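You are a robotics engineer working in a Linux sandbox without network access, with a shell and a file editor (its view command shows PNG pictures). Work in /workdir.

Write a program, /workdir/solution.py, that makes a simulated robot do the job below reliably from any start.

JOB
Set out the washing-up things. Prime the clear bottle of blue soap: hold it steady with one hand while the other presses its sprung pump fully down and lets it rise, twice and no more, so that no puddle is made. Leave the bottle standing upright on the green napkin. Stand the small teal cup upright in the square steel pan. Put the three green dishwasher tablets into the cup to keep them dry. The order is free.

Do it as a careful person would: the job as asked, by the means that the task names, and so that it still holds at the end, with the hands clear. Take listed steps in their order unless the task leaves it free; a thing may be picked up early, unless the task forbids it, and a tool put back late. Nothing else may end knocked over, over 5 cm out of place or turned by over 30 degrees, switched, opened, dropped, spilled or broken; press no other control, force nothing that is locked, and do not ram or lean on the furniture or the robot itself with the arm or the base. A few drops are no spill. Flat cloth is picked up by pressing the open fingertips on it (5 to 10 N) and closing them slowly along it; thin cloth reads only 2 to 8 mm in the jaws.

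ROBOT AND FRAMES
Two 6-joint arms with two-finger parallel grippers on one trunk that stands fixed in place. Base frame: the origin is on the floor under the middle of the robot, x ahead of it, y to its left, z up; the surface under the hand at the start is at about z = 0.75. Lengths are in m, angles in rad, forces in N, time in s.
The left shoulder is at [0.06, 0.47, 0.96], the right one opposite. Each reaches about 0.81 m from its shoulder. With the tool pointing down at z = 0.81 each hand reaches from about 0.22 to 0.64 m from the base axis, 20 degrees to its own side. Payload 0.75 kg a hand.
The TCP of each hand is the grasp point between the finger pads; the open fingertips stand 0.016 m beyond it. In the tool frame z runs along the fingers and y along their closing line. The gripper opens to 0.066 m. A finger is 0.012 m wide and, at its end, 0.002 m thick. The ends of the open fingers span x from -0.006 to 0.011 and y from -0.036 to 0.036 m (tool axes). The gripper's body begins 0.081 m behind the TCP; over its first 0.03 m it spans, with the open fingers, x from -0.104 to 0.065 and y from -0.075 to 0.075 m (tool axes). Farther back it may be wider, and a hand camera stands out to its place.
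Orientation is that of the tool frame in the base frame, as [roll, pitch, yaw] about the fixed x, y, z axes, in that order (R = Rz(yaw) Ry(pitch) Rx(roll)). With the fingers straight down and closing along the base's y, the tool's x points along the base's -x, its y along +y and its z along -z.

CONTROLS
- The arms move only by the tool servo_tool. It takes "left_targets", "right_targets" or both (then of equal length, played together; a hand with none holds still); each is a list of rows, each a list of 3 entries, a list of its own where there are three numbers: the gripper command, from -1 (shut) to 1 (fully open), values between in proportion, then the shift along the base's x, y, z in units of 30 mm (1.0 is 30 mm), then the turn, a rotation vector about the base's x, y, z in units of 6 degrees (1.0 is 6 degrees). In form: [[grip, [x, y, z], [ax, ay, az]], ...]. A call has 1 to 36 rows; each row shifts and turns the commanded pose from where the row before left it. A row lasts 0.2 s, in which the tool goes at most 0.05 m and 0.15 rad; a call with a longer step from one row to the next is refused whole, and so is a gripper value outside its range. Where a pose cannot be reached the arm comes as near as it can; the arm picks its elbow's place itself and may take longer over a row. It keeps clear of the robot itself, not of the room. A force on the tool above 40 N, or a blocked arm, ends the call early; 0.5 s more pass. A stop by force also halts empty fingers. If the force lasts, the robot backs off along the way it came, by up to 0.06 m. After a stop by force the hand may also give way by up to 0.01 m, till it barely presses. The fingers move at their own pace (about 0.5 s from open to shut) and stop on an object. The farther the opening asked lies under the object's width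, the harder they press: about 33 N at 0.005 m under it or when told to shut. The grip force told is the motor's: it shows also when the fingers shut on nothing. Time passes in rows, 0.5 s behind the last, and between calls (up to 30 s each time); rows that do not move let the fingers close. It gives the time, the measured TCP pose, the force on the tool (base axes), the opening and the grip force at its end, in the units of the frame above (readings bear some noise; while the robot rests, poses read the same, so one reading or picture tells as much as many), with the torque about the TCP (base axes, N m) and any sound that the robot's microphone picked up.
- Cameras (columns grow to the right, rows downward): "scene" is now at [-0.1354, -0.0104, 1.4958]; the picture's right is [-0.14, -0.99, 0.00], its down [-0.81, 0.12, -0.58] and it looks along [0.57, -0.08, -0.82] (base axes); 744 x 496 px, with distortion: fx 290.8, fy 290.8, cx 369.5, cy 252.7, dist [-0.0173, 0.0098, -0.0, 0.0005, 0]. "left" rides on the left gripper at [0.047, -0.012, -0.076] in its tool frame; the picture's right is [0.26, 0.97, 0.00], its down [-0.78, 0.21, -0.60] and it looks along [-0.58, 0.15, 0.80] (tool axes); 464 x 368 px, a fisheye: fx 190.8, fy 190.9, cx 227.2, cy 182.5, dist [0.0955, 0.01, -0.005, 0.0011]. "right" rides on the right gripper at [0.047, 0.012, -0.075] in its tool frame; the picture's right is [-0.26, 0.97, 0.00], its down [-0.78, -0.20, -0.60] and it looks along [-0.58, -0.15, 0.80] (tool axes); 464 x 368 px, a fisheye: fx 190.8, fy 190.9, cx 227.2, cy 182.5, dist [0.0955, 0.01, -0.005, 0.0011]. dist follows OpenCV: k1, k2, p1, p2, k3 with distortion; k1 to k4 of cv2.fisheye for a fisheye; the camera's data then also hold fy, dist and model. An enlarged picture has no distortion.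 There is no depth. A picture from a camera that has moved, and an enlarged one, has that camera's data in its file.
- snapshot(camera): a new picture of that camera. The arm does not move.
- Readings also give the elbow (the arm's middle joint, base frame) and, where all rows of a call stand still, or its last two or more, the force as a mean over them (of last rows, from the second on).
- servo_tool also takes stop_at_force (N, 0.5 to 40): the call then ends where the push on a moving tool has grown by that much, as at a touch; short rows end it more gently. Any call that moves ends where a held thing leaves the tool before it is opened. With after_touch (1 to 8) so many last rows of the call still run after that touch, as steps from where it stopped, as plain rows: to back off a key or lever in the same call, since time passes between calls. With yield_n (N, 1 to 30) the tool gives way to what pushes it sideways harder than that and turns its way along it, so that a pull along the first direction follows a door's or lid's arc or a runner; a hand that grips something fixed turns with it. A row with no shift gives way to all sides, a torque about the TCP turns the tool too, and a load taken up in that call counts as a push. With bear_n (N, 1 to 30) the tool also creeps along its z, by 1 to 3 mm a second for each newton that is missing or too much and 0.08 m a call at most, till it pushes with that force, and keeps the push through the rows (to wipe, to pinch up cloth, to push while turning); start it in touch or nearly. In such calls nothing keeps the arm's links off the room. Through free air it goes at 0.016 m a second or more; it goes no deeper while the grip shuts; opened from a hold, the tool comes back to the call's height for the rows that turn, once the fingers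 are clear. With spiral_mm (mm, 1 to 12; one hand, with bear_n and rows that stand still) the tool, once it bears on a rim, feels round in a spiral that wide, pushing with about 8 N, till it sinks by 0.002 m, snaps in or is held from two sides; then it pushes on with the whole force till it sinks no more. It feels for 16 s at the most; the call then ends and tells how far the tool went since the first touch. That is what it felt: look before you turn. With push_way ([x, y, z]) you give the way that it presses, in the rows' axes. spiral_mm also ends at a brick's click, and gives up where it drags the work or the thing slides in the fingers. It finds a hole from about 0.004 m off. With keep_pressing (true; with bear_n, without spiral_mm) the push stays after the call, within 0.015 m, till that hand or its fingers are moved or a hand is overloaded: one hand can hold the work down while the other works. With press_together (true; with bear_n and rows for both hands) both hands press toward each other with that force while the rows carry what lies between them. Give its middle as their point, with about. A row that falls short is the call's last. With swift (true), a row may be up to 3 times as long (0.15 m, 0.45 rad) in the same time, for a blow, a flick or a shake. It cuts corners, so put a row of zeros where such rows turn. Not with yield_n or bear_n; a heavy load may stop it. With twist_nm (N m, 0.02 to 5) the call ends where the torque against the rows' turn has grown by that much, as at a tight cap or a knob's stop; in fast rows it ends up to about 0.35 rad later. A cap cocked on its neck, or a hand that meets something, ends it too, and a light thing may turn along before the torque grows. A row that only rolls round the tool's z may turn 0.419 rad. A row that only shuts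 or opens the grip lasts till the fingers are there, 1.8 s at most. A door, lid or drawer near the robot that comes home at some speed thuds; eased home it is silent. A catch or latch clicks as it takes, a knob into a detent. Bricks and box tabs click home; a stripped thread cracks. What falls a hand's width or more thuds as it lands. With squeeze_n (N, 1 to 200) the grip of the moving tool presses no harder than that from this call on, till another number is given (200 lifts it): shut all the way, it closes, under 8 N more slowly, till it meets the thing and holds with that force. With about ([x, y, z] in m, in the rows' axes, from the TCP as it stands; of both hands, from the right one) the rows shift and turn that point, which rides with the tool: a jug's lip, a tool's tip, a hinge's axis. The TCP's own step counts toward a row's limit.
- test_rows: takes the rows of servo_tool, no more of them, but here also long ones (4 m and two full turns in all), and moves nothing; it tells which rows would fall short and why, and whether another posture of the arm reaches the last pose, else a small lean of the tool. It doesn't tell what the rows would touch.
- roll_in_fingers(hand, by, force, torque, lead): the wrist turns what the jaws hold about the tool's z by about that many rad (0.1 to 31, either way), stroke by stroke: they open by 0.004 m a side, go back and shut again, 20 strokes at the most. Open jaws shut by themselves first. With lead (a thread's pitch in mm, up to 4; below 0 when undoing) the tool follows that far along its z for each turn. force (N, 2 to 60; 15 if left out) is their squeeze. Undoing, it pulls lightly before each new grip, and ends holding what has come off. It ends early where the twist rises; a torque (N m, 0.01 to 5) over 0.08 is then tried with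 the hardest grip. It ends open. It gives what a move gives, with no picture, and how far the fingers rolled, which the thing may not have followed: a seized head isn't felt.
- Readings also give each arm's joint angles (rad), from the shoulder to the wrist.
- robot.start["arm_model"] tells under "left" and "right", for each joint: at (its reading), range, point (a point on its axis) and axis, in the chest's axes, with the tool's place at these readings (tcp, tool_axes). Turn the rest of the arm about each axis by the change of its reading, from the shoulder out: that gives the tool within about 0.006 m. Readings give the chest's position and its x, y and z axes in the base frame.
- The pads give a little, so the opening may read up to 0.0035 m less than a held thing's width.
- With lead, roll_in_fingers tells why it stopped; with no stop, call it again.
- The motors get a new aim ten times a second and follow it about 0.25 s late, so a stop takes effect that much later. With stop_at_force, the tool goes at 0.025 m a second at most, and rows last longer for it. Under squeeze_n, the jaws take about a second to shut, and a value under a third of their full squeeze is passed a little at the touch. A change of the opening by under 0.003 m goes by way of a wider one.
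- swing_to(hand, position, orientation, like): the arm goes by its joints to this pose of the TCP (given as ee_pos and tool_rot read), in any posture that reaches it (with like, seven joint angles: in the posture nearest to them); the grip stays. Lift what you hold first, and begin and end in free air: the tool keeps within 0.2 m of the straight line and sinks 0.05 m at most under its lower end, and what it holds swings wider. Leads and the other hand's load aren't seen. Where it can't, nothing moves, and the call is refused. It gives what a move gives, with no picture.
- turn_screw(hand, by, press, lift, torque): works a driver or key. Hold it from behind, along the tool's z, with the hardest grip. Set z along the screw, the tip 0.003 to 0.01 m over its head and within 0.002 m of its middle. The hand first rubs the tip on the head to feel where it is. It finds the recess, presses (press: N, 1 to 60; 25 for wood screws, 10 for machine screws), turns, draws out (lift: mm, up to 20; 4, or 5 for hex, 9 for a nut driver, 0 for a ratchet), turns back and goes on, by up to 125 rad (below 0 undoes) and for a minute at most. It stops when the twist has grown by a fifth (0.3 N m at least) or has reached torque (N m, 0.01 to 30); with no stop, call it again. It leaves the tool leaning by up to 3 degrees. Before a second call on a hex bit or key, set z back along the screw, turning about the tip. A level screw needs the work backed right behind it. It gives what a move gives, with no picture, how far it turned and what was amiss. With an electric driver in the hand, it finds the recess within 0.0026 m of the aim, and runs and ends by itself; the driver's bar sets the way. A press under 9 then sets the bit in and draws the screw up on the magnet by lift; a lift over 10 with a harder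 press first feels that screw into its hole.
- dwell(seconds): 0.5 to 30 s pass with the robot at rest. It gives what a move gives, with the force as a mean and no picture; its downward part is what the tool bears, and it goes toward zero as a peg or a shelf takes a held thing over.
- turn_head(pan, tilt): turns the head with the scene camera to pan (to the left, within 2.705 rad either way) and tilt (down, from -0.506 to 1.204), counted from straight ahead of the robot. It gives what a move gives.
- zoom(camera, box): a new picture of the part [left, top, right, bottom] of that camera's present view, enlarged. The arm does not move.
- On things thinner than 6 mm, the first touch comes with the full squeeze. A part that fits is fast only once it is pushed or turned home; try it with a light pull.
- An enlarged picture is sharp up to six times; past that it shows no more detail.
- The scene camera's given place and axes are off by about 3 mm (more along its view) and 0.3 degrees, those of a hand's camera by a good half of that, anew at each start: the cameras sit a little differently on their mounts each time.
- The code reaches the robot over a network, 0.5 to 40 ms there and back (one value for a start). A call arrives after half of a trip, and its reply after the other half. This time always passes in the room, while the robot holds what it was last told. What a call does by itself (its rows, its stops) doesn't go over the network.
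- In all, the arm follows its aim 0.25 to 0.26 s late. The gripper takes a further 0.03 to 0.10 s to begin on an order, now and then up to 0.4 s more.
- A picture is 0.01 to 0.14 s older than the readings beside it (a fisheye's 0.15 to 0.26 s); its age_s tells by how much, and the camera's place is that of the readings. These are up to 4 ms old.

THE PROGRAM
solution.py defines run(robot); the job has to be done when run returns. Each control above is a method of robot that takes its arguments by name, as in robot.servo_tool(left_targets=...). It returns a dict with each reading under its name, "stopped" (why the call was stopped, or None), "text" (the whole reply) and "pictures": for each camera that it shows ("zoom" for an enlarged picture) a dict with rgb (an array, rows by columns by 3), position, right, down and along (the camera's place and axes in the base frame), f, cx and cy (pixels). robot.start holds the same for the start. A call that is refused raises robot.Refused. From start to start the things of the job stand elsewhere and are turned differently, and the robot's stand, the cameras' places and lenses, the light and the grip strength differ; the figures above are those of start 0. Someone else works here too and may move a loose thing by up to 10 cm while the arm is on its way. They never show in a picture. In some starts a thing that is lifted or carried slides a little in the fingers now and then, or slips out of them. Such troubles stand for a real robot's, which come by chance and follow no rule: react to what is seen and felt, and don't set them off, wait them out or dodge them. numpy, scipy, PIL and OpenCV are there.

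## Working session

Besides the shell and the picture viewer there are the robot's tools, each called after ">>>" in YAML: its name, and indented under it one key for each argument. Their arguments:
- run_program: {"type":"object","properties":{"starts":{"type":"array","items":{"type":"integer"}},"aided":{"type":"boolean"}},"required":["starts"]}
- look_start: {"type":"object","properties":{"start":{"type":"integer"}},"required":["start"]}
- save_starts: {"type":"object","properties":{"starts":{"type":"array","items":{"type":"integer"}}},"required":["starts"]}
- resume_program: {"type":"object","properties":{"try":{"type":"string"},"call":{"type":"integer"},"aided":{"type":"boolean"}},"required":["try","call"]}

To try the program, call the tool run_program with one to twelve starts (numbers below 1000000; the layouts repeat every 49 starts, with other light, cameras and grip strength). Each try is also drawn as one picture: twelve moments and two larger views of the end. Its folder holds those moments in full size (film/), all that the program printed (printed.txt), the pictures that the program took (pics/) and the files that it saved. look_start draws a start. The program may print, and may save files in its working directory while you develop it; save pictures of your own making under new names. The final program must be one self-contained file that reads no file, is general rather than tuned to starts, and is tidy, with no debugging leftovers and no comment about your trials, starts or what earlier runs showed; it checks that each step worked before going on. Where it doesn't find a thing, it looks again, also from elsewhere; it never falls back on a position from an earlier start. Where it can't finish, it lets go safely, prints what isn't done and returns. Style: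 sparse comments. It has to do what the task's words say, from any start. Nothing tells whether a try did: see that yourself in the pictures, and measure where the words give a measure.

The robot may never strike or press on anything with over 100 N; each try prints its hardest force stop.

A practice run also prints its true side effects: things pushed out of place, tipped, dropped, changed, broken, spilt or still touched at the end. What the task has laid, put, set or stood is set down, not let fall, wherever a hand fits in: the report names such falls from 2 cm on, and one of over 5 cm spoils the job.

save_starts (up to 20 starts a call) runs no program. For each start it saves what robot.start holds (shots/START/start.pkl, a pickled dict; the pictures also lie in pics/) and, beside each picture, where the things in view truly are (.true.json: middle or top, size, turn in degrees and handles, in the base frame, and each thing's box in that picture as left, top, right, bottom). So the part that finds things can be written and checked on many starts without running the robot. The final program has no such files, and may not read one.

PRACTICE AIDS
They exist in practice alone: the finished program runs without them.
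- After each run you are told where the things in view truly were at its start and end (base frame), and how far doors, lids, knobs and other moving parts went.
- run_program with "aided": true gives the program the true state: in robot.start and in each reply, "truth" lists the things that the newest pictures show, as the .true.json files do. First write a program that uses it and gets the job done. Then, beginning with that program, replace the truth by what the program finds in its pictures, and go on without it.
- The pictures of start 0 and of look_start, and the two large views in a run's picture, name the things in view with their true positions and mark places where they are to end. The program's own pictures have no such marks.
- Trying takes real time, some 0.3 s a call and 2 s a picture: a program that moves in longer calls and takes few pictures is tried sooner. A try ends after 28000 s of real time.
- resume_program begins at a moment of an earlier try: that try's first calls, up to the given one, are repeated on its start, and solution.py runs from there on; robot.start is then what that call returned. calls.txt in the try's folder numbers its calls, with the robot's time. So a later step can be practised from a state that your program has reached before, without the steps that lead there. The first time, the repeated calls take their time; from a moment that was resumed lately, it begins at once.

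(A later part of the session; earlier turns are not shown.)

View /workdir/dev/m0.png

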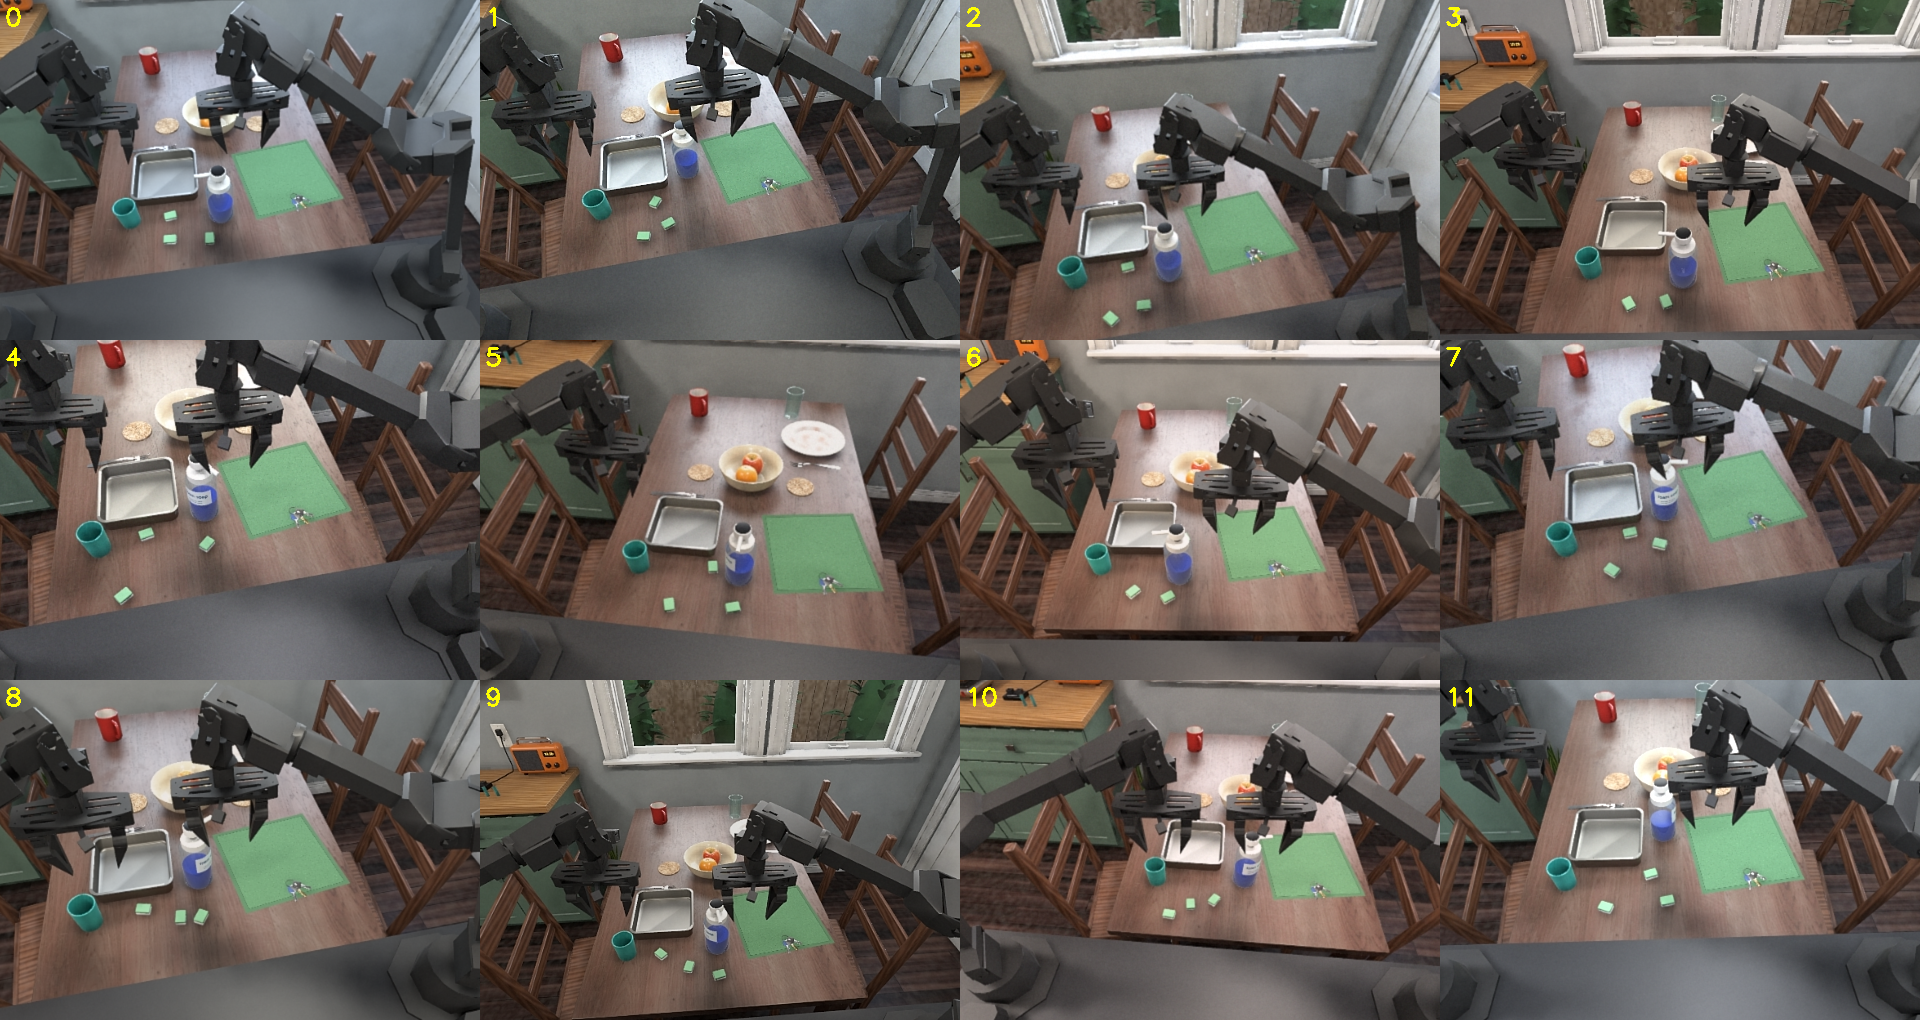

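View /workdir/dev/m12.png

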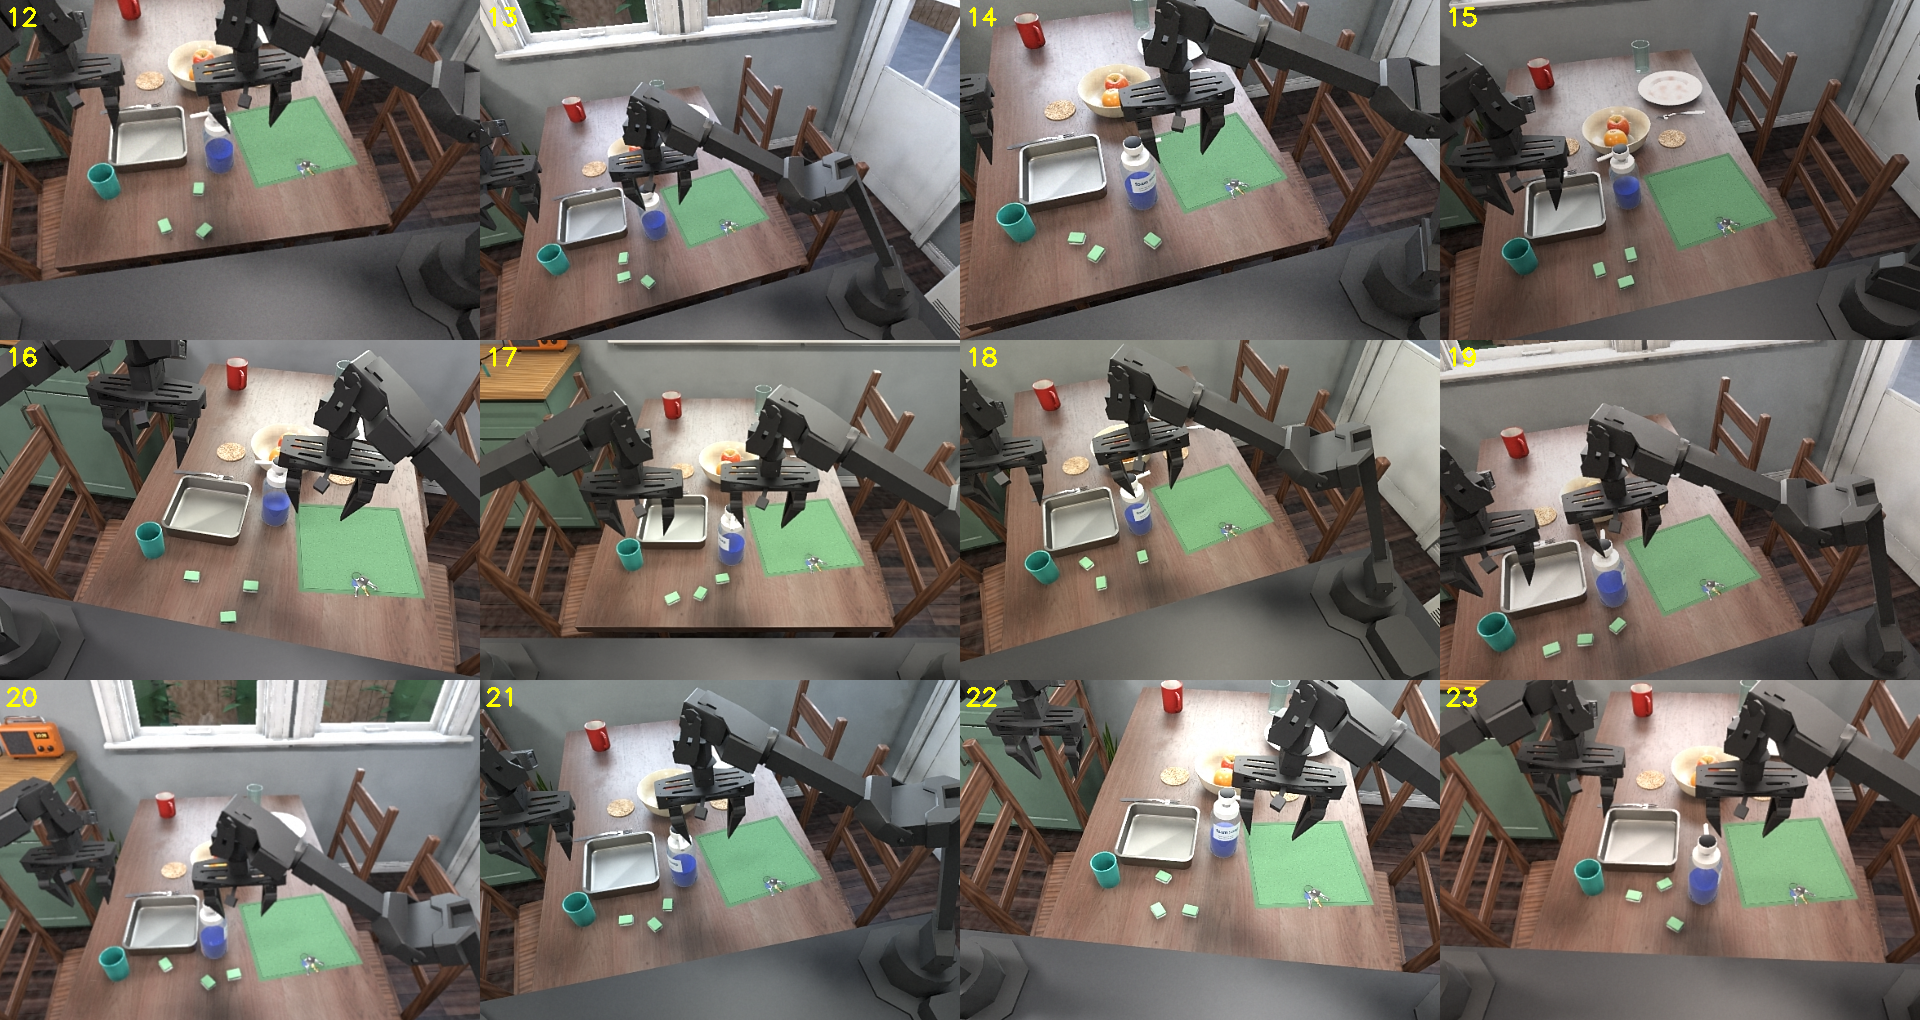

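View /workdir/dev/m24.png

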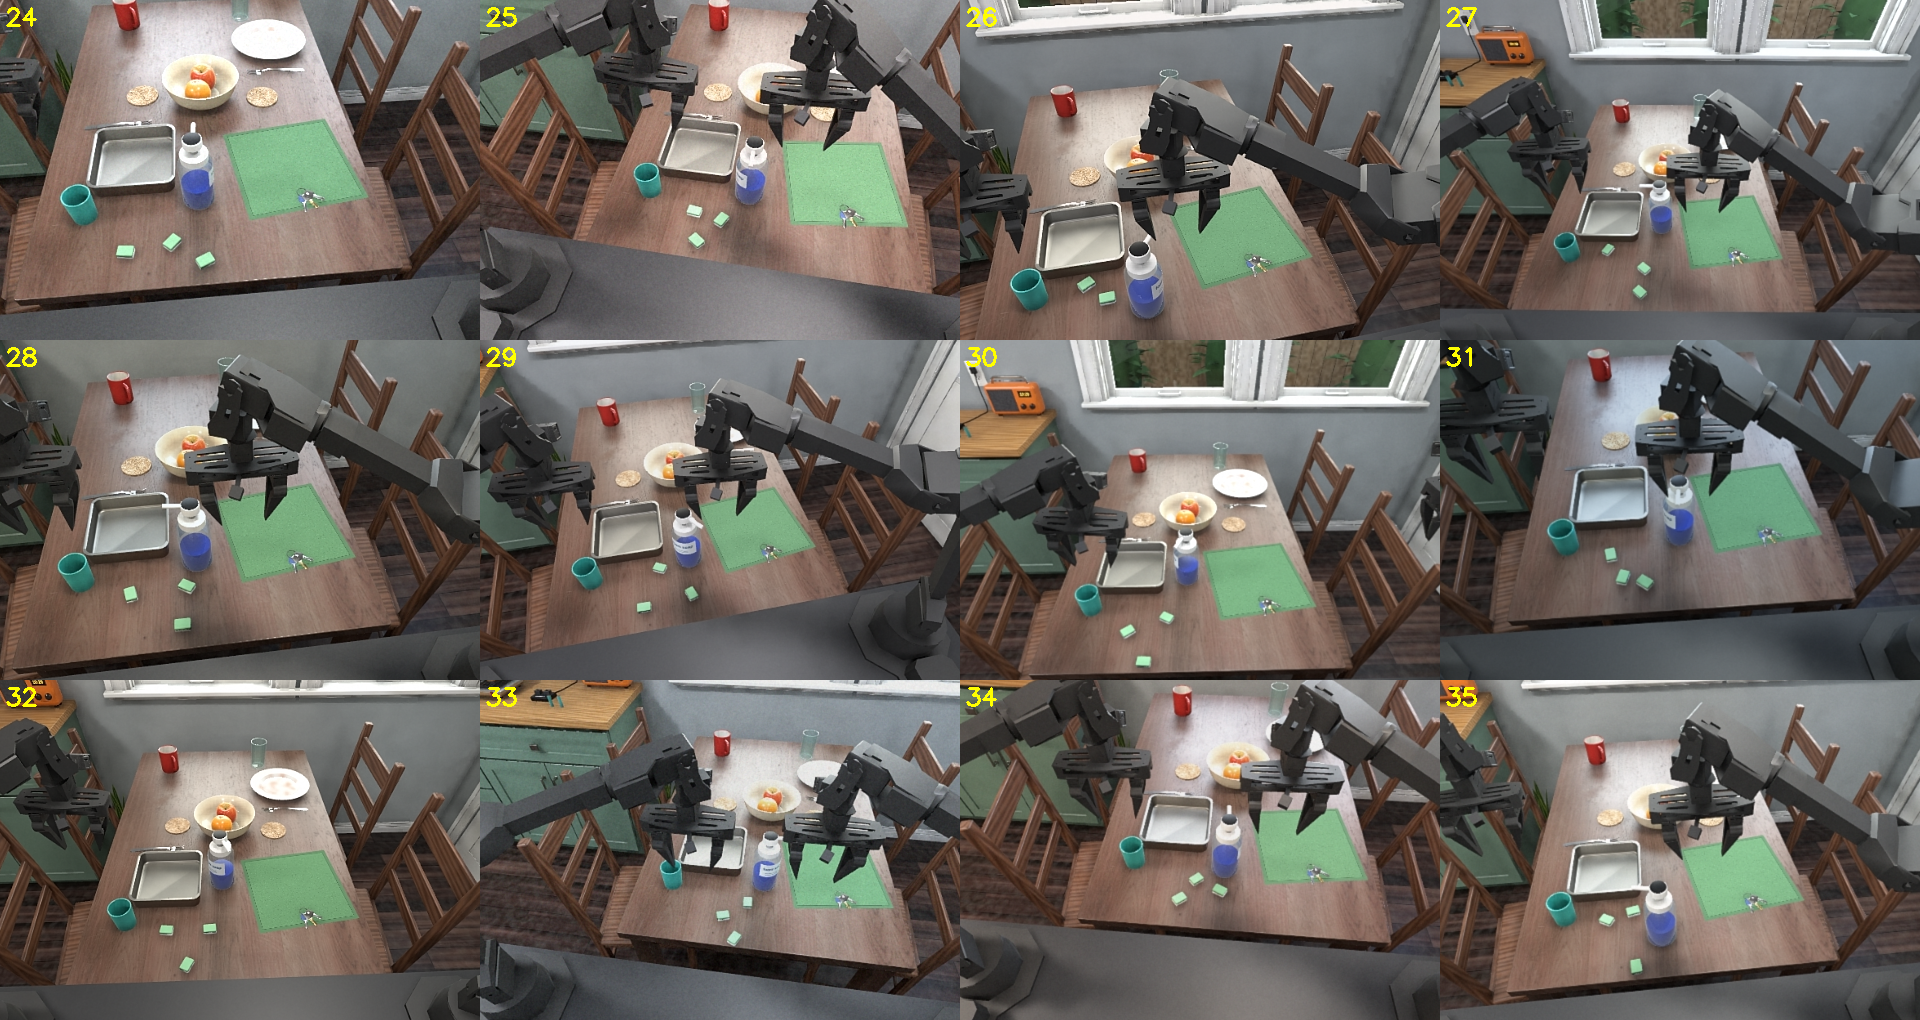

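View /workdir/dev/m36.png

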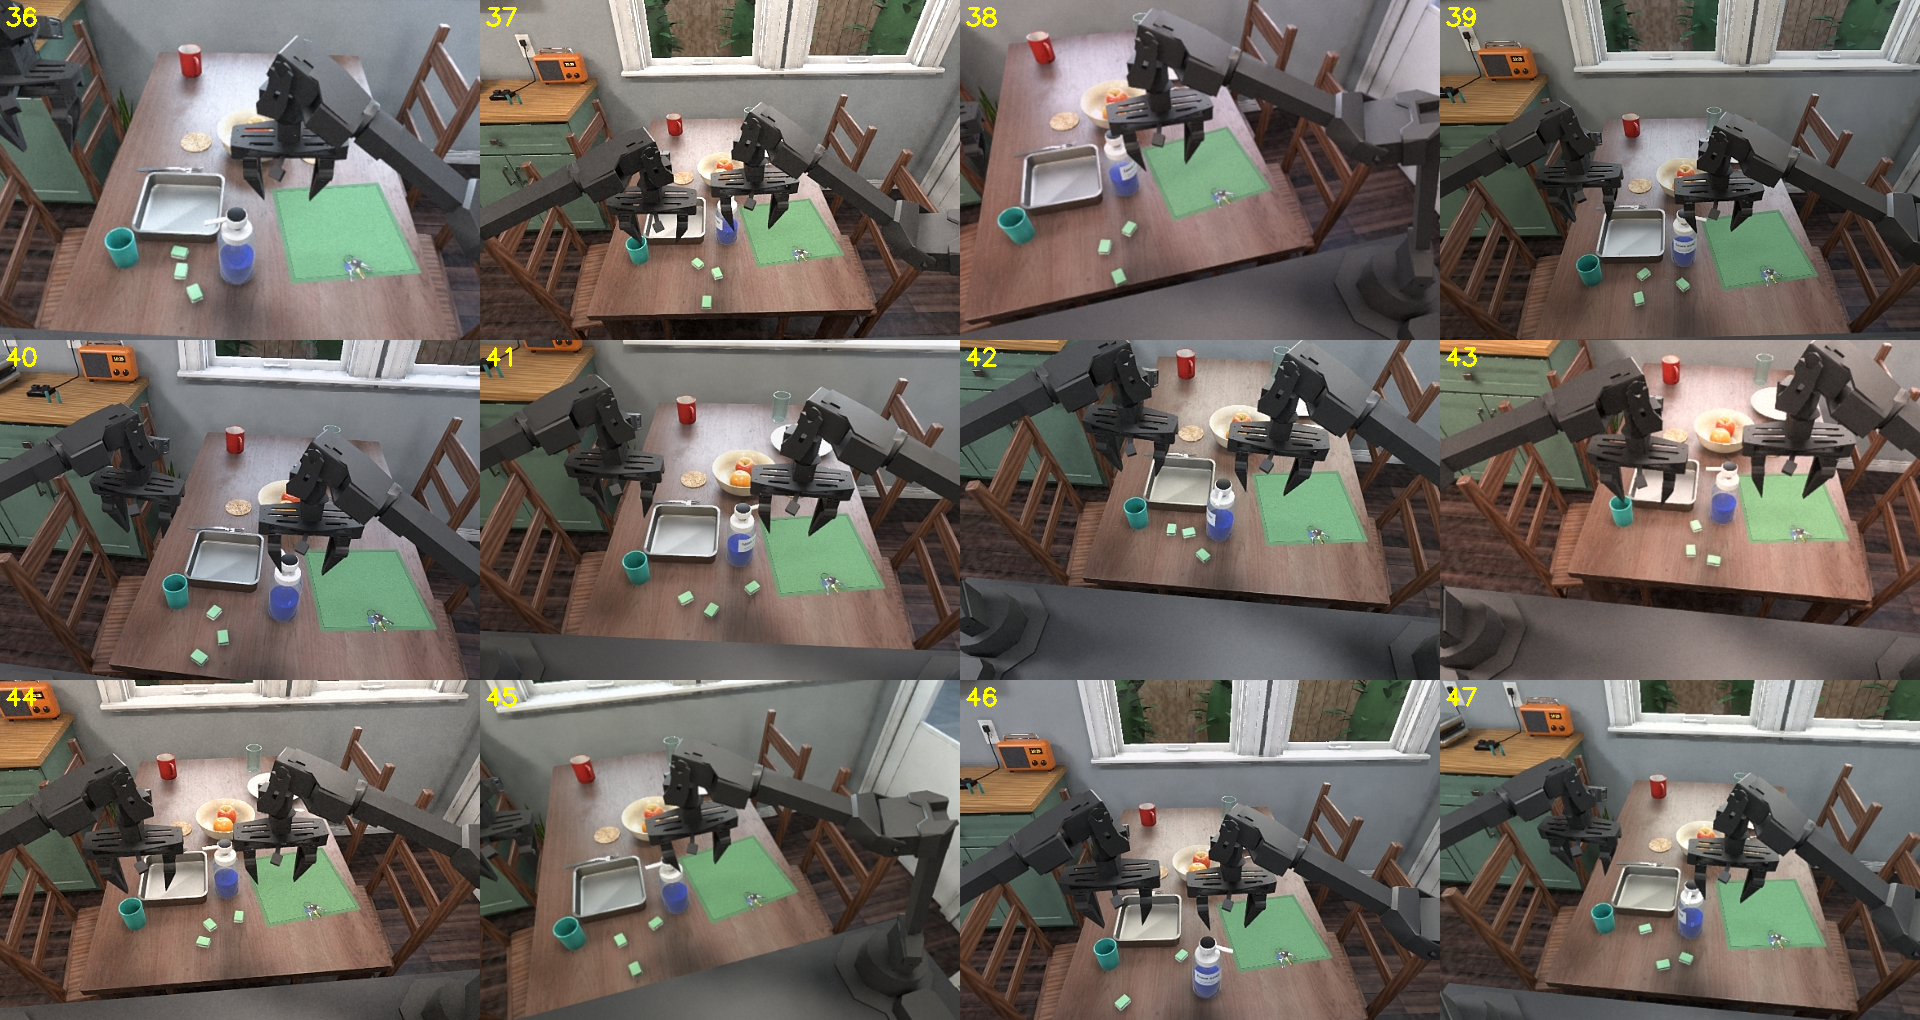

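```bash
cd /workdir; cat > solution.py <<'E'
import numpy as np, cv2, pickle
from scipy.spatial.transform import Rotation as Rot

def proj(p, X):
    d = np.asarray(X) - p['position']
    x, y, z = d @ p['right'], d @ p['down'], d @ p['along']
    return np.array([p['cx'] + p['f'] * x / z, p['cy'] + p['f'] * y / z])

def run(robot):
    s = robot.start
    print(s.keys())
    print(s.get('truth'))
    r = robot.servo_tool(left_targets=[[1, [-0.1, 1, 0], [0, 0, 0]]] * 8, right_targets=[[1, [-0.1, -1, 0], [0, 0, 0]]] * 10 if False else [[1, [-0.1, -1.25, 0], [0, 0, 0]]] * 8)
    print(r['text'])
    print(r.keys(), r['pictures'].keys())
    r = robot.snapshot(camera='scene')
    print(r['text'])
    p = r['pictures']['scene']
    for name, X, w in [('bottle', (0.389, -0.027, 0.85), 45), ('cup', (0.4, 0.25, 0.79), 30), ('pan', (0.55, 0.14, 0.77), 50), ('all', (0.45, 0.0, 0.77), 130)]:
        u, v = proj(p, X)
        r = robot.zoom(camera='scene', box=[int(u - w), int(v - w), int(u + w), int(v + w)])
        z = r['pictures']['zoom']
        print(name, {k: (v if k != 'rgb' else v.shape) for k, v in z.items()})
    print(r['text'])
    r = robot.test_rows(right_targets=[[1, [5, 0, -5], [0, 0, 0]], [1, [15, 0, 0], [0, 0, 0]]])
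    print(r)
E
```

```text
(no output)
```

>>> run_program:
  starts: [0]
  aided: true

```text
start 0: the program ran to its end; ended at 2 s after 7 calls; force stops 0; side effects: none; picture: runs/004_start0/film.png
truly, at the start (base frame, m): hand soap bottle middle [0.389, -0.027, 0.828], turned 178.0 degrees; hand soap pump middle [0.389, -0.023, 0.928], slid to -0.0 (shut 0.0, open 0.013); green napkin middle [0.52, -0.26, 0.75], its own corners [[0.647, -0.091, 0.75], [0.35, -0.133, 0.75], [0.392, -0.43, 0.75], [0.689, -0.388, 0.75]], 100% lying open; brush cup middle [0.4, 0.25, 0.788], turned 180.0 degrees; cakepan top [0.55, 0.14, 0.754], turned 180.0 degrees; dishwasher tablet middle [0.396, 0.129, 0.758], turned -81.0 degrees; dishwasher tablet middle [0.312, 0.131, 0.758], turned -93.0 degrees; dishwasher tablet middle [0.299, 0.016, 0.758], turned -5.0 degrees; cake pan middle [0.55, 0.14, 0.772], turned 180.0 degrees; bunch of keys middle [0.4, -0.28, 0.754], turned -150.0 degrees
truly, at the end (base frame, m): hand soap bottle middle [0.389, -0.027, 0.828], turned 178.0 degrees; hand soap pump middle [0.389, -0.023, 0.928], slid to -0.0 (shut 0.0, open 0.013); green napkin middle [0.52, -0.26, 0.75], its own corners [[0.647, -0.091, 0.75], [0.35, -0.133, 0.75], [0.392, -0.43, 0.75], [0.689, -0.388, 0.75]], 100% lying open; brush cup middle [0.4, 0.25, 0.788], turned 180.0 degrees; cakepan top [0.55, 0.14, 0.754], turned 180.0 degrees; dishwasher tablet middle [0.396, 0.129, 0.758], turned -81.0 degrees; dishwasher tablet middle [0.312, 0.131, 0.758], turned -93.0 degrees; dishwasher tablet middle [0.299, 0.016, 0.758], turned -5.0 degrees; bunch of keys middle [0.4, -0.28, 0.754], turned -150.0 degrees
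truly, parts that move: hand soap pump slides from 0 (shut) to 13 (open) mm: -0 at the start, -0 to -0 on the way, -0 at the end
9]), 'along': array([ 0.5699, -0.0829, -0.8175]), 'f': 2413.2, 'cx': 1317.1, 'cy': 239.1, 'age_s': 0.029, 'rgb': (500, 744, 3)}
pan {'position': array([-0.1354, -0.0104,  1.4958]), 'right': array([-0.1439, -0.9896,  0.    ]), 'down': array([-0.809 ,  0.1177, -0.5759]), 'along': array([ 0.5699, -0.0829, -0.8175]), 'f': 1448.7, 'cx': 744.5, 'cy': 428.7, 'age_s': 0.049, 'rgb': (500, 744, 3)}
all {'position': array([-0.1354, -0.0104,  1.4958]), 'right': array([-0.1439, -0.9896,  0.    ]), 'down': array([-0.809 ,  0.1177, -0.5759]), 'along': array([ 0.5699, -0.0829, -0.8175]), 'f': 555.8, 'cx': 431.0, 'cy': 284.2, 'age_s': 0.022, 'rgb': (500, 744, 3)}
1.91 times; it has an f, cx and cy of its own
{'stopped': None, 'text': 'right hand would fall short: row 2 (row 2: the arm is stretched; short by 0.242 m and 0.0 rad; no clear posture reaches the last pose from here)', 'right hand would fall short': 'row 2 (row 2: the arm is stretched; short by 0.242 m and 0.0 rad; no clear posture reaches the last pose from here)', 'truth': [{'name': 'hand soap bottle', 'centre': [0.389, -0.027, 0.828], 'size': [0.078, 0.078, 0.157], 'yaw': 178.0, 'tilt': 0, 'foot_top_z': [0.75, 0.907]}, {'name': 'hand soap pump', 'centre': [0.389, -0.023, 0.928], 'handles': [[0.389, -0.027, 0.944]], 'moves': 'slides', 'axis': [0.0, 0.0, -1.0], 'now': -0.0, 'shut_open': [0.0, 0.013]}, {'name': 'green napkin', 'centre': [0.52, -0.26, 0.75], 'corners': [[0.392, -0.43, 0.75], [0.689, -0.388, 0.75], [0.647, -0.091, 0.75], [0.35, -0.133, 0.75]], 'top_z': 0.753, 'own_corners': [[0.647, -0.091, 0.75], [0.35, -0.133, 0.75], [0.392, -0.43, 0.75], [0.689, -0.388, 0.75]], 'lies_open': 1.0}, {'name':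 'brush cup', 'centre': [0.4, 0.25, 0.788], 'size': [0.064, 0.061, 0.075], 'yaw': 180.0, 'tilt': 0, 'foot_top_z': [0.75, 0.825]}, {'name': 'cakepan', 'top': [0.55, 0.14, 0.754], 'size': [0.194, 0.194], 'yaw': 180.0}, {'name': 'dishwasher tablet', 'centre': [0.396, 0.129, 0.758], 'size': [0.036, 0.026, 0.016], 'yaw': -81.0, 'tilt': 0, 'foot_top_z': [0.75, 0.766]}, {'name': 'dishwasher tablet', 'centre': [0.312, 0.131, 0.758], 'size': [0.036, 0.026, 0.016], 'yaw': -93.0, 'tilt': 0, 'foot_top_z': [0.75, 0.766]}, {'name': 'dishwasher tablet', 'centre': [0.299, 0.016, 0.758], 'size': [0.036, 0.026, 0.016], 'yaw': -5.0, 'tilt': 0, 'foot_top_z': [0.75, 0.766]}, {'name': 'bunch of keys', 'centre': [0.4, -0.28, 0.754], 'size': [0.07, 0.064, 0.007], 'yaw': -150.0, 'tilt': 4, 'foot_top_z': [0.748, 0.76]}], 'pictures': {}}
```

```bash
cd /workdir; ls -R runs/004_start0; cat runs/004_start0/calls.txt; cut -c1-400 runs/004_start0/printed.txt
```

```text
runs/004_start0:
calls.txt
film
film.png
pics
printed.txt
solution.py

runs/004_start0/film:
00_0s.png
01_0s.png
02_0s.png
03_2s.png
04_2s.png
05_2s.png
06_2s.png
07_2s.png
08_2s.png
09_2s.png
10_2s.png
11_2s.png

runs/004_start0/pics:
000_left.json
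000_left.png
000_right.json
000_right.png
000_scene.json
000_scene.png
002_scene.json
002_scene.png
003_zoom.json
003_zoom.png
004_zoom.json
004_zoom.png
005_zoom.json
005_zoom.png
006_zoom.json
006_zoom.png
1 2.2 s servo_tool
2 2.2 s snapshot
3 2.2 s zoom
4 2.2 s zoom
5 2.3 s zoom
6 2.3 s zoom
7 2.3 s test_rows
dict_keys(['stopped', 'text', 'time', 'left_ee_pos', 'left_tool_rot', 'left_force', 'left_torque', 'left_grip_width', 'left_gripper_force', 'left_joint angles', 'left_elbow', 'right_ee_pos', 'right_tool_rot', 'right_force', 'right_torque', 'right_grip_width', 'right_gripper_force', 'right_joint angles', 'right_elbow', 'chest position', 'chest axes', 'head pan, tilt', 'truth', 'pictures', 'arm_mode
[{'name': 'hand soap bottle', 'centre': [0.389, -0.027, 0.828], 'size': [0.078, 0.078, 0.157], 'yaw': 178.0, 'tilt': 0, 'foot_top_z': [0.75, 0.907]}, {'name': 'hand soap pump', 'centre': [0.389, -0.023, 0.928], 'handles': [[0.389, -0.027, 0.944]], 'moves': 'slides', 'axis': [0.0, 0.0, -1.0], 'now': -0.0, 'shut_open': [0.0, 0.013]}, {'name': 'green napkin', 'centre': [0.52, -0.26, 0.75], 'corners':
time: 2.2
left_ee_pos: [0.284, 0.4195, 1.1038]
left_tool_rot: [3.138, -0.007, 3.138]
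left_force: [8.9, -2.3, 5.1]
left_torque: [0.0, -0.33, 0.04]
left_grip_width: 0.066
left_gripper_force: 0.1
left_joint angles: [0.223, -0.41, 0.0, 1.831, -0.002, 1.73, 0.22]
left_elbow: [-0.0038, 0.4839, 1.2592]
right_ee_pos: [0.26, -0.3706, 1.1315]
right_tool_rot: [-3.136, -0.007, -3.138]
right_force: [10.4, 5.4, 8.3]
right_torque: [0.14, -0.42, -0.06]
right_grip_width: 0.066
right_gripper_force: 0.1
right_joint angles: [0.461, -0.414, 0.0, 1.74, -0.002, 1.824, 0.456]
right_elbow: [0.0008, -0.499, 1.2589]
left joints allow a turn about the tool's z of: [3.142, -2.793]
right joints allow a turn about the tool's z of: [2.618, -3.491]
chest position: [-0.0001, -0.0, 0.9601]
chest axes: [[1.0, 0.0, 0.0], [0.0, 1.0, 0.0], [0.0, 0.0, 1.0]]
head pan, tilt: [-0.145, 0.956]
dict_keys(['stopped', 'text', 'time', 'left_ee_pos', 'left_tool_rot', 'left_force', 'left_torque', 'left_grip_width', 'left_gripper_force', 'left_joint angles', 'left_elbow', 'right_ee_pos', 'right_tool_rot', 'right_force', 'right_torque', 'right_grip_width', 'right_gripper_force', 'right_joint angles', 'right_elbow', "left joints allow a turn about the tool's z of", "right joints allow a turn abo
taken
bottle {'position': array([-0.1354, -0.0104,  1.4958]), 'right': array([-0.1439, -0.9896,  0.    ]), 'down': array([-0.809 ,  0.1177, -0.5759]), 'along': array([ 0.5699, -0.0829, -0.8175]), 'f': 1614.7, 'cx': 491.8, 'cy': 359.6, 'age_s': 0.032, 'rgb': (500, 744, 3)}
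cup {'position': array([-0.1354, -0.0104,  1.4958]), 'right': array([-0.1439, -0.9896,  0.    ]), 'down': array([-0.809 ,  0.1177, -0.5759]), 'along': array([ 0.5699, -0.0829, -0.8175]), 'f': 2413.2, 'cx': 1317.1, 'cy': 239.1, 'age_s': 0.029, 'rgb': (500, 744, 3)}
pan {'position': array([-0.1354, -0.0104,  1.4958]), 'right': array([-0.1439, -0.9896,  0.    ]), 'down': array([-0.809 ,  0.1177, -0.5759]), 'along': array([ 0.5699, -0.0829, -0.8175]), 'f': 1448.7, 'cx': 744.5, 'cy': 428.7, 'age_s': 0.049, 'rgb': (500, 744, 3)}
all {'position': array([-0.1354, -0.0104,  1.4958]), 'right': array([-0.1439, -0.9896,  0.    ]), 'down': array([-0.809 ,  0.1177, -0.5759]), 'along': array([ 0.5699, -0.0829, -0.8175]), 'f': 555.8, 'cx': 431.0, 'cy': 284.2, 'age_s': 0.022, 'rgb': (500, 744, 3)}
1.91 times; it has an f, cx and cy of its own
{'stopped': None, 'text': 'right hand would fall short: row 2 (row 2: the arm is stretched; short by 0.242 m and 0.0 rad; no clear posture reaches the last pose from here)', 'right hand would fall short': 'row 2 (row 2: the arm is stretched; short by 0.242 m and 0.0 rad; no clear posture reaches the last pose from here)', 'truth': [{'name': 'hand soap bottle', 'centre': [0.389, -0.027, 0.828], 'si
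```

View /workdir/runs/004_start0/pics/003_zoom.png

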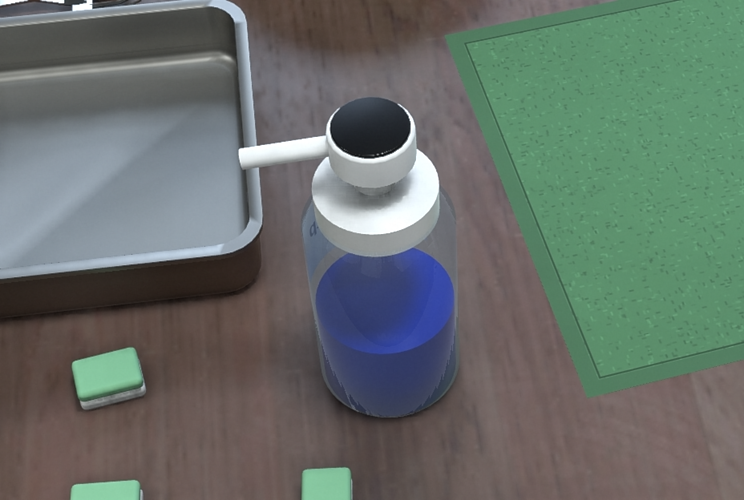

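View /workdir/runs/004_start0/pics/006_zoom.png

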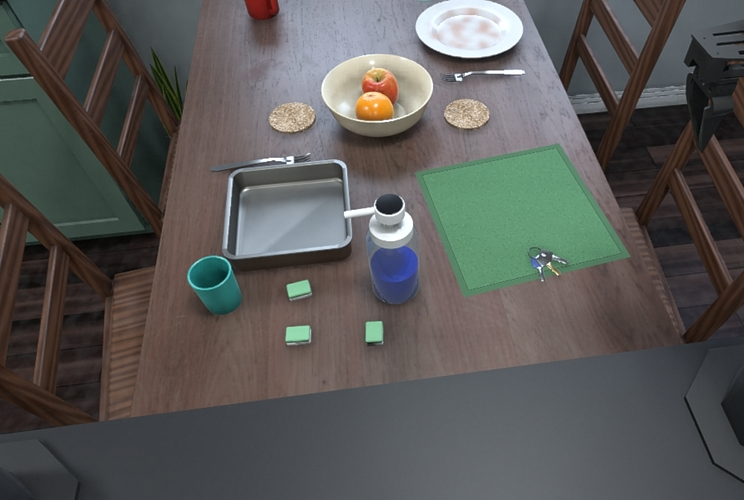

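View /workdir/runs/004_start0/film.png

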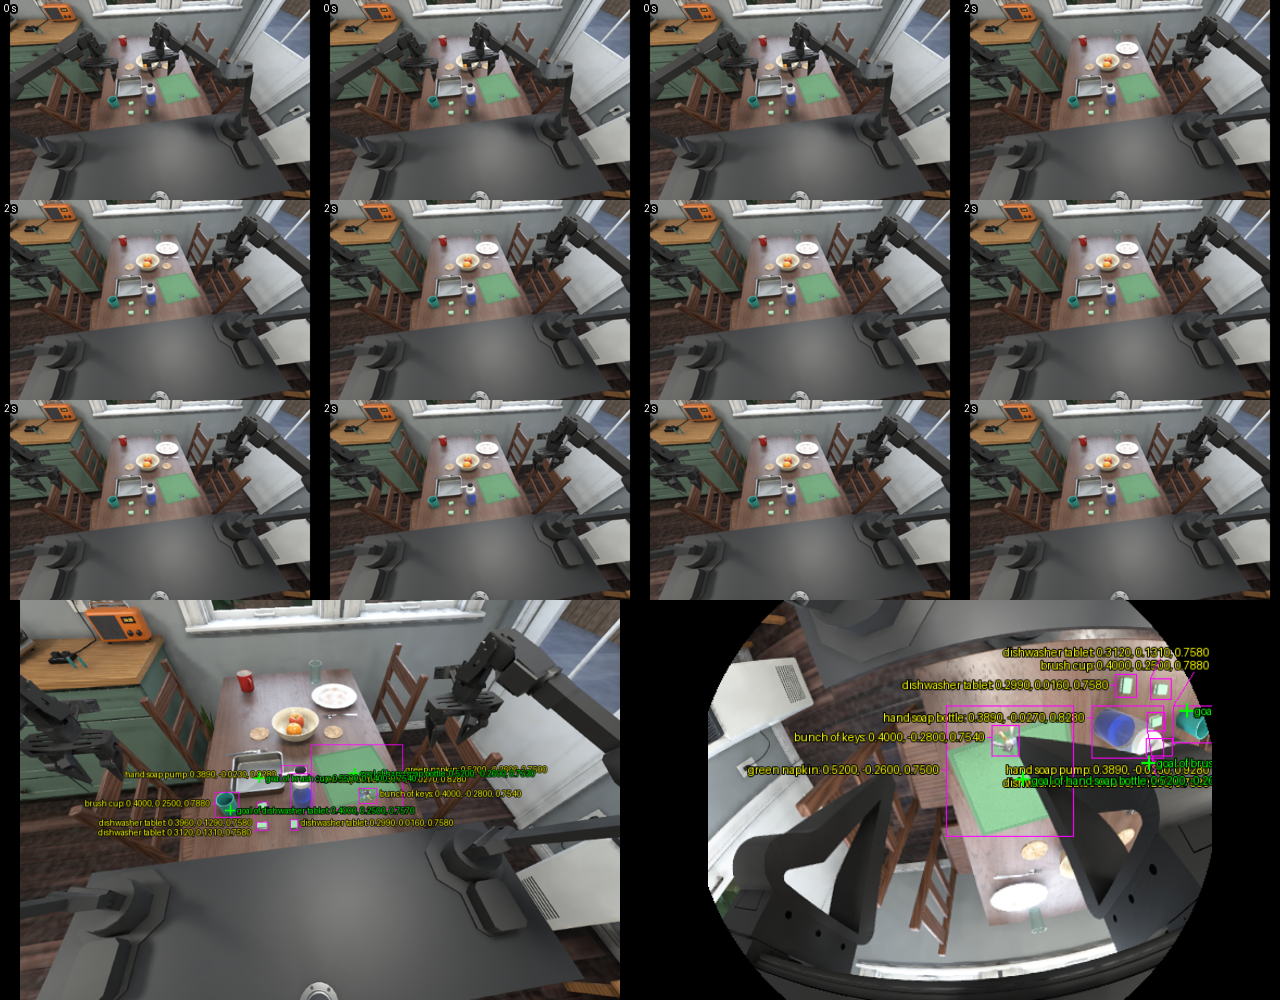

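```bash
cd /workdir; cat > dev/lib0.py <<'E'
import numpy as np, cv2, pickle, time
from scipy.spatial.transform import Rotation as Rot

SH = {'left': np.array([0.06, 0.47, 0.96]), 'right': np.array([0.06, -0.47, 0.96])}

def proj(p, X):
    d = np.asarray(X) - p['position']
    x, y, z = d @ p['right'], d @ p['down'], d @ p['along']
    if p.get('model') == 'fisheye':
        r = np.hypot(x, y); th = np.arctan2(r, z); k = p['dist']
        td = th * (1 + k[0] * th**2 + k[1] * th**4 + k[2] * th**6 + k[3] * th**8)
        return np.array([p['cx'] + p['f'] * td * x / r, p['cy'] + p['fy'] * td * y / r])
    return np.array([p['cx'] + p['f'] * x / z, p['cy'] + p['f'] * y / z])

def pose_of(r, h):
    return np.array(r[h + '_ee_pos']), Rot.from_euler('xyz', r[h + '_tool_rot']).as_matrix()

def tool(az, pitch, roll=0.0):
    """fingers point along azimuth az, pitch below level; roll 0: camera under/behind"""
    z = np.array([np.cos(az) * np.cos(pitch), np.sin(az) * np.cos(pitch), -np.sin(pitch)])
    y = np.array([-np.sin(az), np.cos(az), 0])
    R = np.column_stack([np.cross(y, z), y, z])
    return R @ Rot.from_rotvec([0, 0, roll]).as_matrix()

class Rig:
    def __init__(s, robot):
        s.robot = robot; s.r = robot.start
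        s.cmd = {h: pose_of(s.r, h) for h in SH}
        s.grip = {h: 1.0 for h in SH}
        s.log = []
    def rows(s, h, p, R, step=0.03, turn=0.12, n=None):
        p0, R0 = s.cmd[h]
        d = np.asarray(p) - p0
        w = Rot.from_matrix(R @ R0.T).as_rotvec()
        n = n or max(1, int(np.ceil(max(np.linalg.norm(d) / step, np.linalg.norm(w) / turn))))
        return [[s.grip[h], (d / n / 0.03).tolist(), (w / n / np.radians(6)).tolist()]] * n
    def go(s, h, p, R=None, step=0.03, **kw):
        R = s.cmd[h][1] if R is None else R
        rows = s.rows(h, p, R, step)
        for i in range(0, len(rows), 36):
            s.r = s.robot.servo_tool(**{h + '_targets': rows[i:i + 36]}, **kw)
            if s.r['stopped']: print('stopped', s.r['stopped'])
        s.cmd[h] = (np.array(p, float), R)
        s.show(h)
    def show(s, h, tag=''):
        p, R = pose_of(s.r, h)
        print(tag, h, 't', s.r['time'], 'p', p, 'err mm', np.round((p - s.cmd[h][0]) * 1000, 1), 'deg', np.round(np.degrees(Rot.from_matrix(R @ s.cmd[h][1].T).as_rotvec()), 1), 'F', s.r[h + '_force'], 'q', s.r[h + '_joint angles'], 'w', s.r[h + '_grip_width'])
    def swing(s, h, p, R, like=None):
        kw = {} if like is None else {'like': list(map(float, like))}
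        s.r = s.robot.swing_to(hand=h, position=list(map(float, p)), orientation=Rot.from_matrix(R).as_euler('xyz').tolist(), **kw)
        s.cmd[h] = (np.array(p, float), R)
        s.show(h, 'swing')
    def jaws(s, h, g, **kw):
        s.grip[h] = g
        s.r = s.robot.servo_tool(**{h + '_targets': [[g, [0, 0, 0], [0, 0, 0]]]}, **kw)
        s.show(h, 'jaws')
    def snap(s, cam):
        r = s.robot.snapshot(camera=cam)
        s.log.append({'pic': r['pictures'][cam], 'cam': cam, 'r': {k: v for k, v in s.r.items() if k not in ('pictures', 'arm_model')}, 'truth': r.get('truth')})
        return r['pictures'][cam]
    def zoom(s, cam, c, w):
        r = s.robot.zoom(camera=cam, box=[int(c[0] - w), int(c[1] - w * 2 / 3), int(c[0] + w), int(c[1] + w * 2 / 3)])
        s.log.append({'pic': r['pictures']['zoom'], 'cam': cam + '_zoom', 'r': {k: v for k, v in s.r.items() if k not in ('pictures', 'arm_model')}, 'truth': r.get('truth')})
        return r['pictures']['zoom']
    def save(s):
        pickle.dump(s.log, open('log.pkl', 'wb'))
E
cat > dev/e1.py <<'E'
def run(robot):
    g = Rig(robot)
    sc = robot.start['pictures']['scene']
    g.go('right', [0.26, -0.37, 1.13])
    # command persistence
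    for i in range(2):
        g.go('left', g.cmd['left'][0])
    for i in range(4):
        g.go('left', g.cmd['left'][0] + [0.002, 0, 0])
    for i in range(4):
        g.go('left', g.cmd['left'][0] + [0, 0, -0.002])
    for i in range(4):
        g.go('left', g.cmd['left'][0] + [0, 0, 0.002])
    # fingers seen along tool x
    P = np.array([0.30, 0.12, 1.08])
    v = P - sc['position']; v /= np.linalg.norm(v)
    az = np.arctan2(v[1], v[0]); el = np.arcsin(-v[2])
    R = tool(az, el + np.pi / 2)
    print(robot.test_rows(left_targets=g.rows('left', P, R, n=10))['text'])
    R2 = tool(az - np.pi / 2, 0.0)
    # level tool pointing across the view
    Rz = R2[:, 2]
    Ra = np.column_stack([-v, np.cross(Rz, -v), Rz])
    Rb = np.column_stack([np.cross(v, Rz), v, Rz])
    for RR in (Ra, Rb):
        try:
            g.swing('left', P, RR)
        except robot.Refused as e:
            print(e); continue
        c = proj(sc, P - 0.04 * Rz)
        g.zoom('scene', c, 70)
        g.jaws('left', -1.0)
        g.zoom('scene', c, 70)
        g.jaws('left', 1.0)
    g.snap('scene')
    g.snap('left')
    # bottle from the side
    B = np.array([0.389, -0.027, 0.895])
    az = np.arctan2(*(B - SH['right'])[1::-1])
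    R = tool(az, 0.0, np.pi)
    g.swing('right', B - 0.15 * R[:, 2] + [0, 0, 0.1], R)
    g.go('right', B - 0.12 * R[:, 2] - [0, 0, 0.03], R)
    p = g.snap('right')
    g.zoom('right', proj(p, B - [0, 0, 0.02]), 90)
    g.snap('scene')
    g.save()
E
cat dev/lib0.py dev/e1.py > solution.py
```

```text
(no output)
```

>>> run_program:
  starts: [0]
  aided: true

```text
start 0: the program crashed; ended at 24 s after 29 calls; force stops 0; side effects: none; picture: runs/005_start0/film.png
truly, at the start (base frame, m): hand soap bottle middle [0.389, -0.027, 0.828], turned 178.0 degrees; hand soap pump middle [0.389, -0.023, 0.928], slid to -0.0 (shut 0.0, open 0.013); green napkin middle [0.52, -0.26, 0.75], its own corners [[0.647, -0.091, 0.75], [0.35, -0.133, 0.75], [0.392, -0.43, 0.75], [0.689, -0.388, 0.75]], 100% lying open; brush cup middle [0.4, 0.25, 0.788], turned 180.0 degrees; cakepan top [0.55, 0.14, 0.754], turned 180.0 degrees; dishwasher tablet middle [0.396, 0.129, 0.758], turned -81.0 degrees; dishwasher tablet middle [0.312, 0.131, 0.758], turned -93.0 degrees; dishwasher tablet middle [0.299, 0.016, 0.758], turned -5.0 degrees; cake pan middle [0.55, 0.14, 0.772], turned 180.0 degrees; bunch of keys middle [0.4, -0.28, 0.754], turned -150.0 degrees
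truly, at the end (base frame, m): hand soap bottle middle [0.389, -0.027, 0.828], turned 178.0 degrees; hand soap pump middle [0.389, -0.023, 0.928], slid to -0.0 (shut 0.0, open 0.013); green napkin middle [0.52, -0.26, 0.75], its own corners [[0.647, -0.091, 0.75], [0.35, -0.133, 0.75], [0.392, -0.43, 0.75], [0.689, -0.388, 0.75]], 100% lying open; brush cup middle [0.4, 0.25, 0.788], turned 180.0 degrees; cakepan top [0.55, 0.14, 0.754], turned 180.0 degrees; dishwasher tablet middle [0.396, 0.129, 0.758], turned -81.0 degrees; dishwasher tablet middle [0.312, 0.131, 0.758], turned -93.0 degrees; dishwasher tablet middle [0.299, 0.016, 0.758], turned -5.0 degrees; cake pan middle [0.55, 0.14, 0.772], turned 180.0 degrees; bunch of keys middle [0.4, -0.28, 0.754], turned -150.0 degrees
truly, parts that move: hand soap pump slides from 0 (shut) to 13 (open) mm: -0 at the start, -0 to -0 on the way, -0 at the end
2] w 0.066
 left t 11.9 p [0.3118 0.1825 1.0985] err mm [-1.2  1.3  0.3] deg [-0.  -0.2  0.1] F [-9.1, 9.5, -9.1] q [0.853, 0.094, 0.0, 1.325, -0.003, 1.733, 0.852] w 0.066
 left t 12.7 p [0.3113 0.1827 1.0998] err mm [-1.7  1.5 -0.4] deg [ 0.1 -0.2  0.1] F [-8.2, 9.2, -9.8] q [0.853, 0.094, 0.0, 1.321, -0.003, 1.738, 0.852] w 0.066
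every row is in reach
swing left t 16.0 p [0.3012 0.1169 1.0689] err mm [  1.2  -3.1 -11.1] deg [ 1.1  1.  -0.5] F [10.7, -8.2, -4.6] q [0.716, -0.145, 0.0, 2.41, 2.335, 0.85, -0.23] w 0.066
jaws left t 17.2 p [0.3019 0.1184 1.0688] err mm [  1.9  -1.6 -11.2] deg [1.1 1.3 0.1] F [7.6, -8.2, -2.6] q [0.716, -0.15, 0.0, 2.416, 2.344, 0.843, -0.23] w 0.0
jaws left t 18.8 p [0.3021 0.1186 1.0687] err mm [  2.1  -1.4 -11.3] deg [1.1 1.3 0.1] F [0.0, 0.5, -0.1] q [0.716, -0.15, 0.0, 2.416, 2.344, 0.843, -0.232] w 0.066
swing left t 20.6 p [0.3015 0.1186 1.0689] err mm [  1.5  -1.4 -11.1] deg [1.1 1.7 0. ] F [8.6, -7.2, -6.0] q [0.716, -0.152, 0.0, 2.416, 2.339, 0.841, -1.791] w 0.066
jaws left t 21.8 p [0.3018 0.1185 1.0694] err mm [  1.8  -1.5 -10.6] deg [1.1 0.9 0.1] F [6.8, -5.8, -1.4] q [0.716, -0.152, 0.0, 2.416, 2.344, 0.843, -1.808] w 0.0
jaws left t 23.6 p [0.3018 0.1185 1.0694] err mm [  1.8  -1.5 -10.6] deg [1.1 0.9 0.1] F [0.2, 0.8, 0.8] q [0.716, -0.152, 0.0, 2.416, 2.344, 0.843, -1.808] w 0.0658
Traceback (most recent call last):
  File "solution.py", line 107, in run
    g.swing('right', B - 0.15 * R[:, 2] + [0, 0, 0.1], R)
    ~~~~~~~^^^^^^^^^^^^^^^^^^^^^^^^^^^^^^^^^^^^^^^^^^^^^^
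  File "solution.py", line 50, in swing
    s.r = s.robot.swing_to(hand=h, position=list(map(float, p)), orientation=Rot.from_matrix(R).as_euler('xyz').tolist(), **kw)
          ~~~~~~~~~~~~~~~~^^^^^^^^^^^^^^^^^^^^^^^^^^^^^^^^^^^^^^^^^^^^^^^^^^^^^^^^^^^^^^^^^^^^^^^^^^^^^^^^^^^^^^^^^^^^^^^^^^^^^
Refused: it found no way there; nothing moved
```

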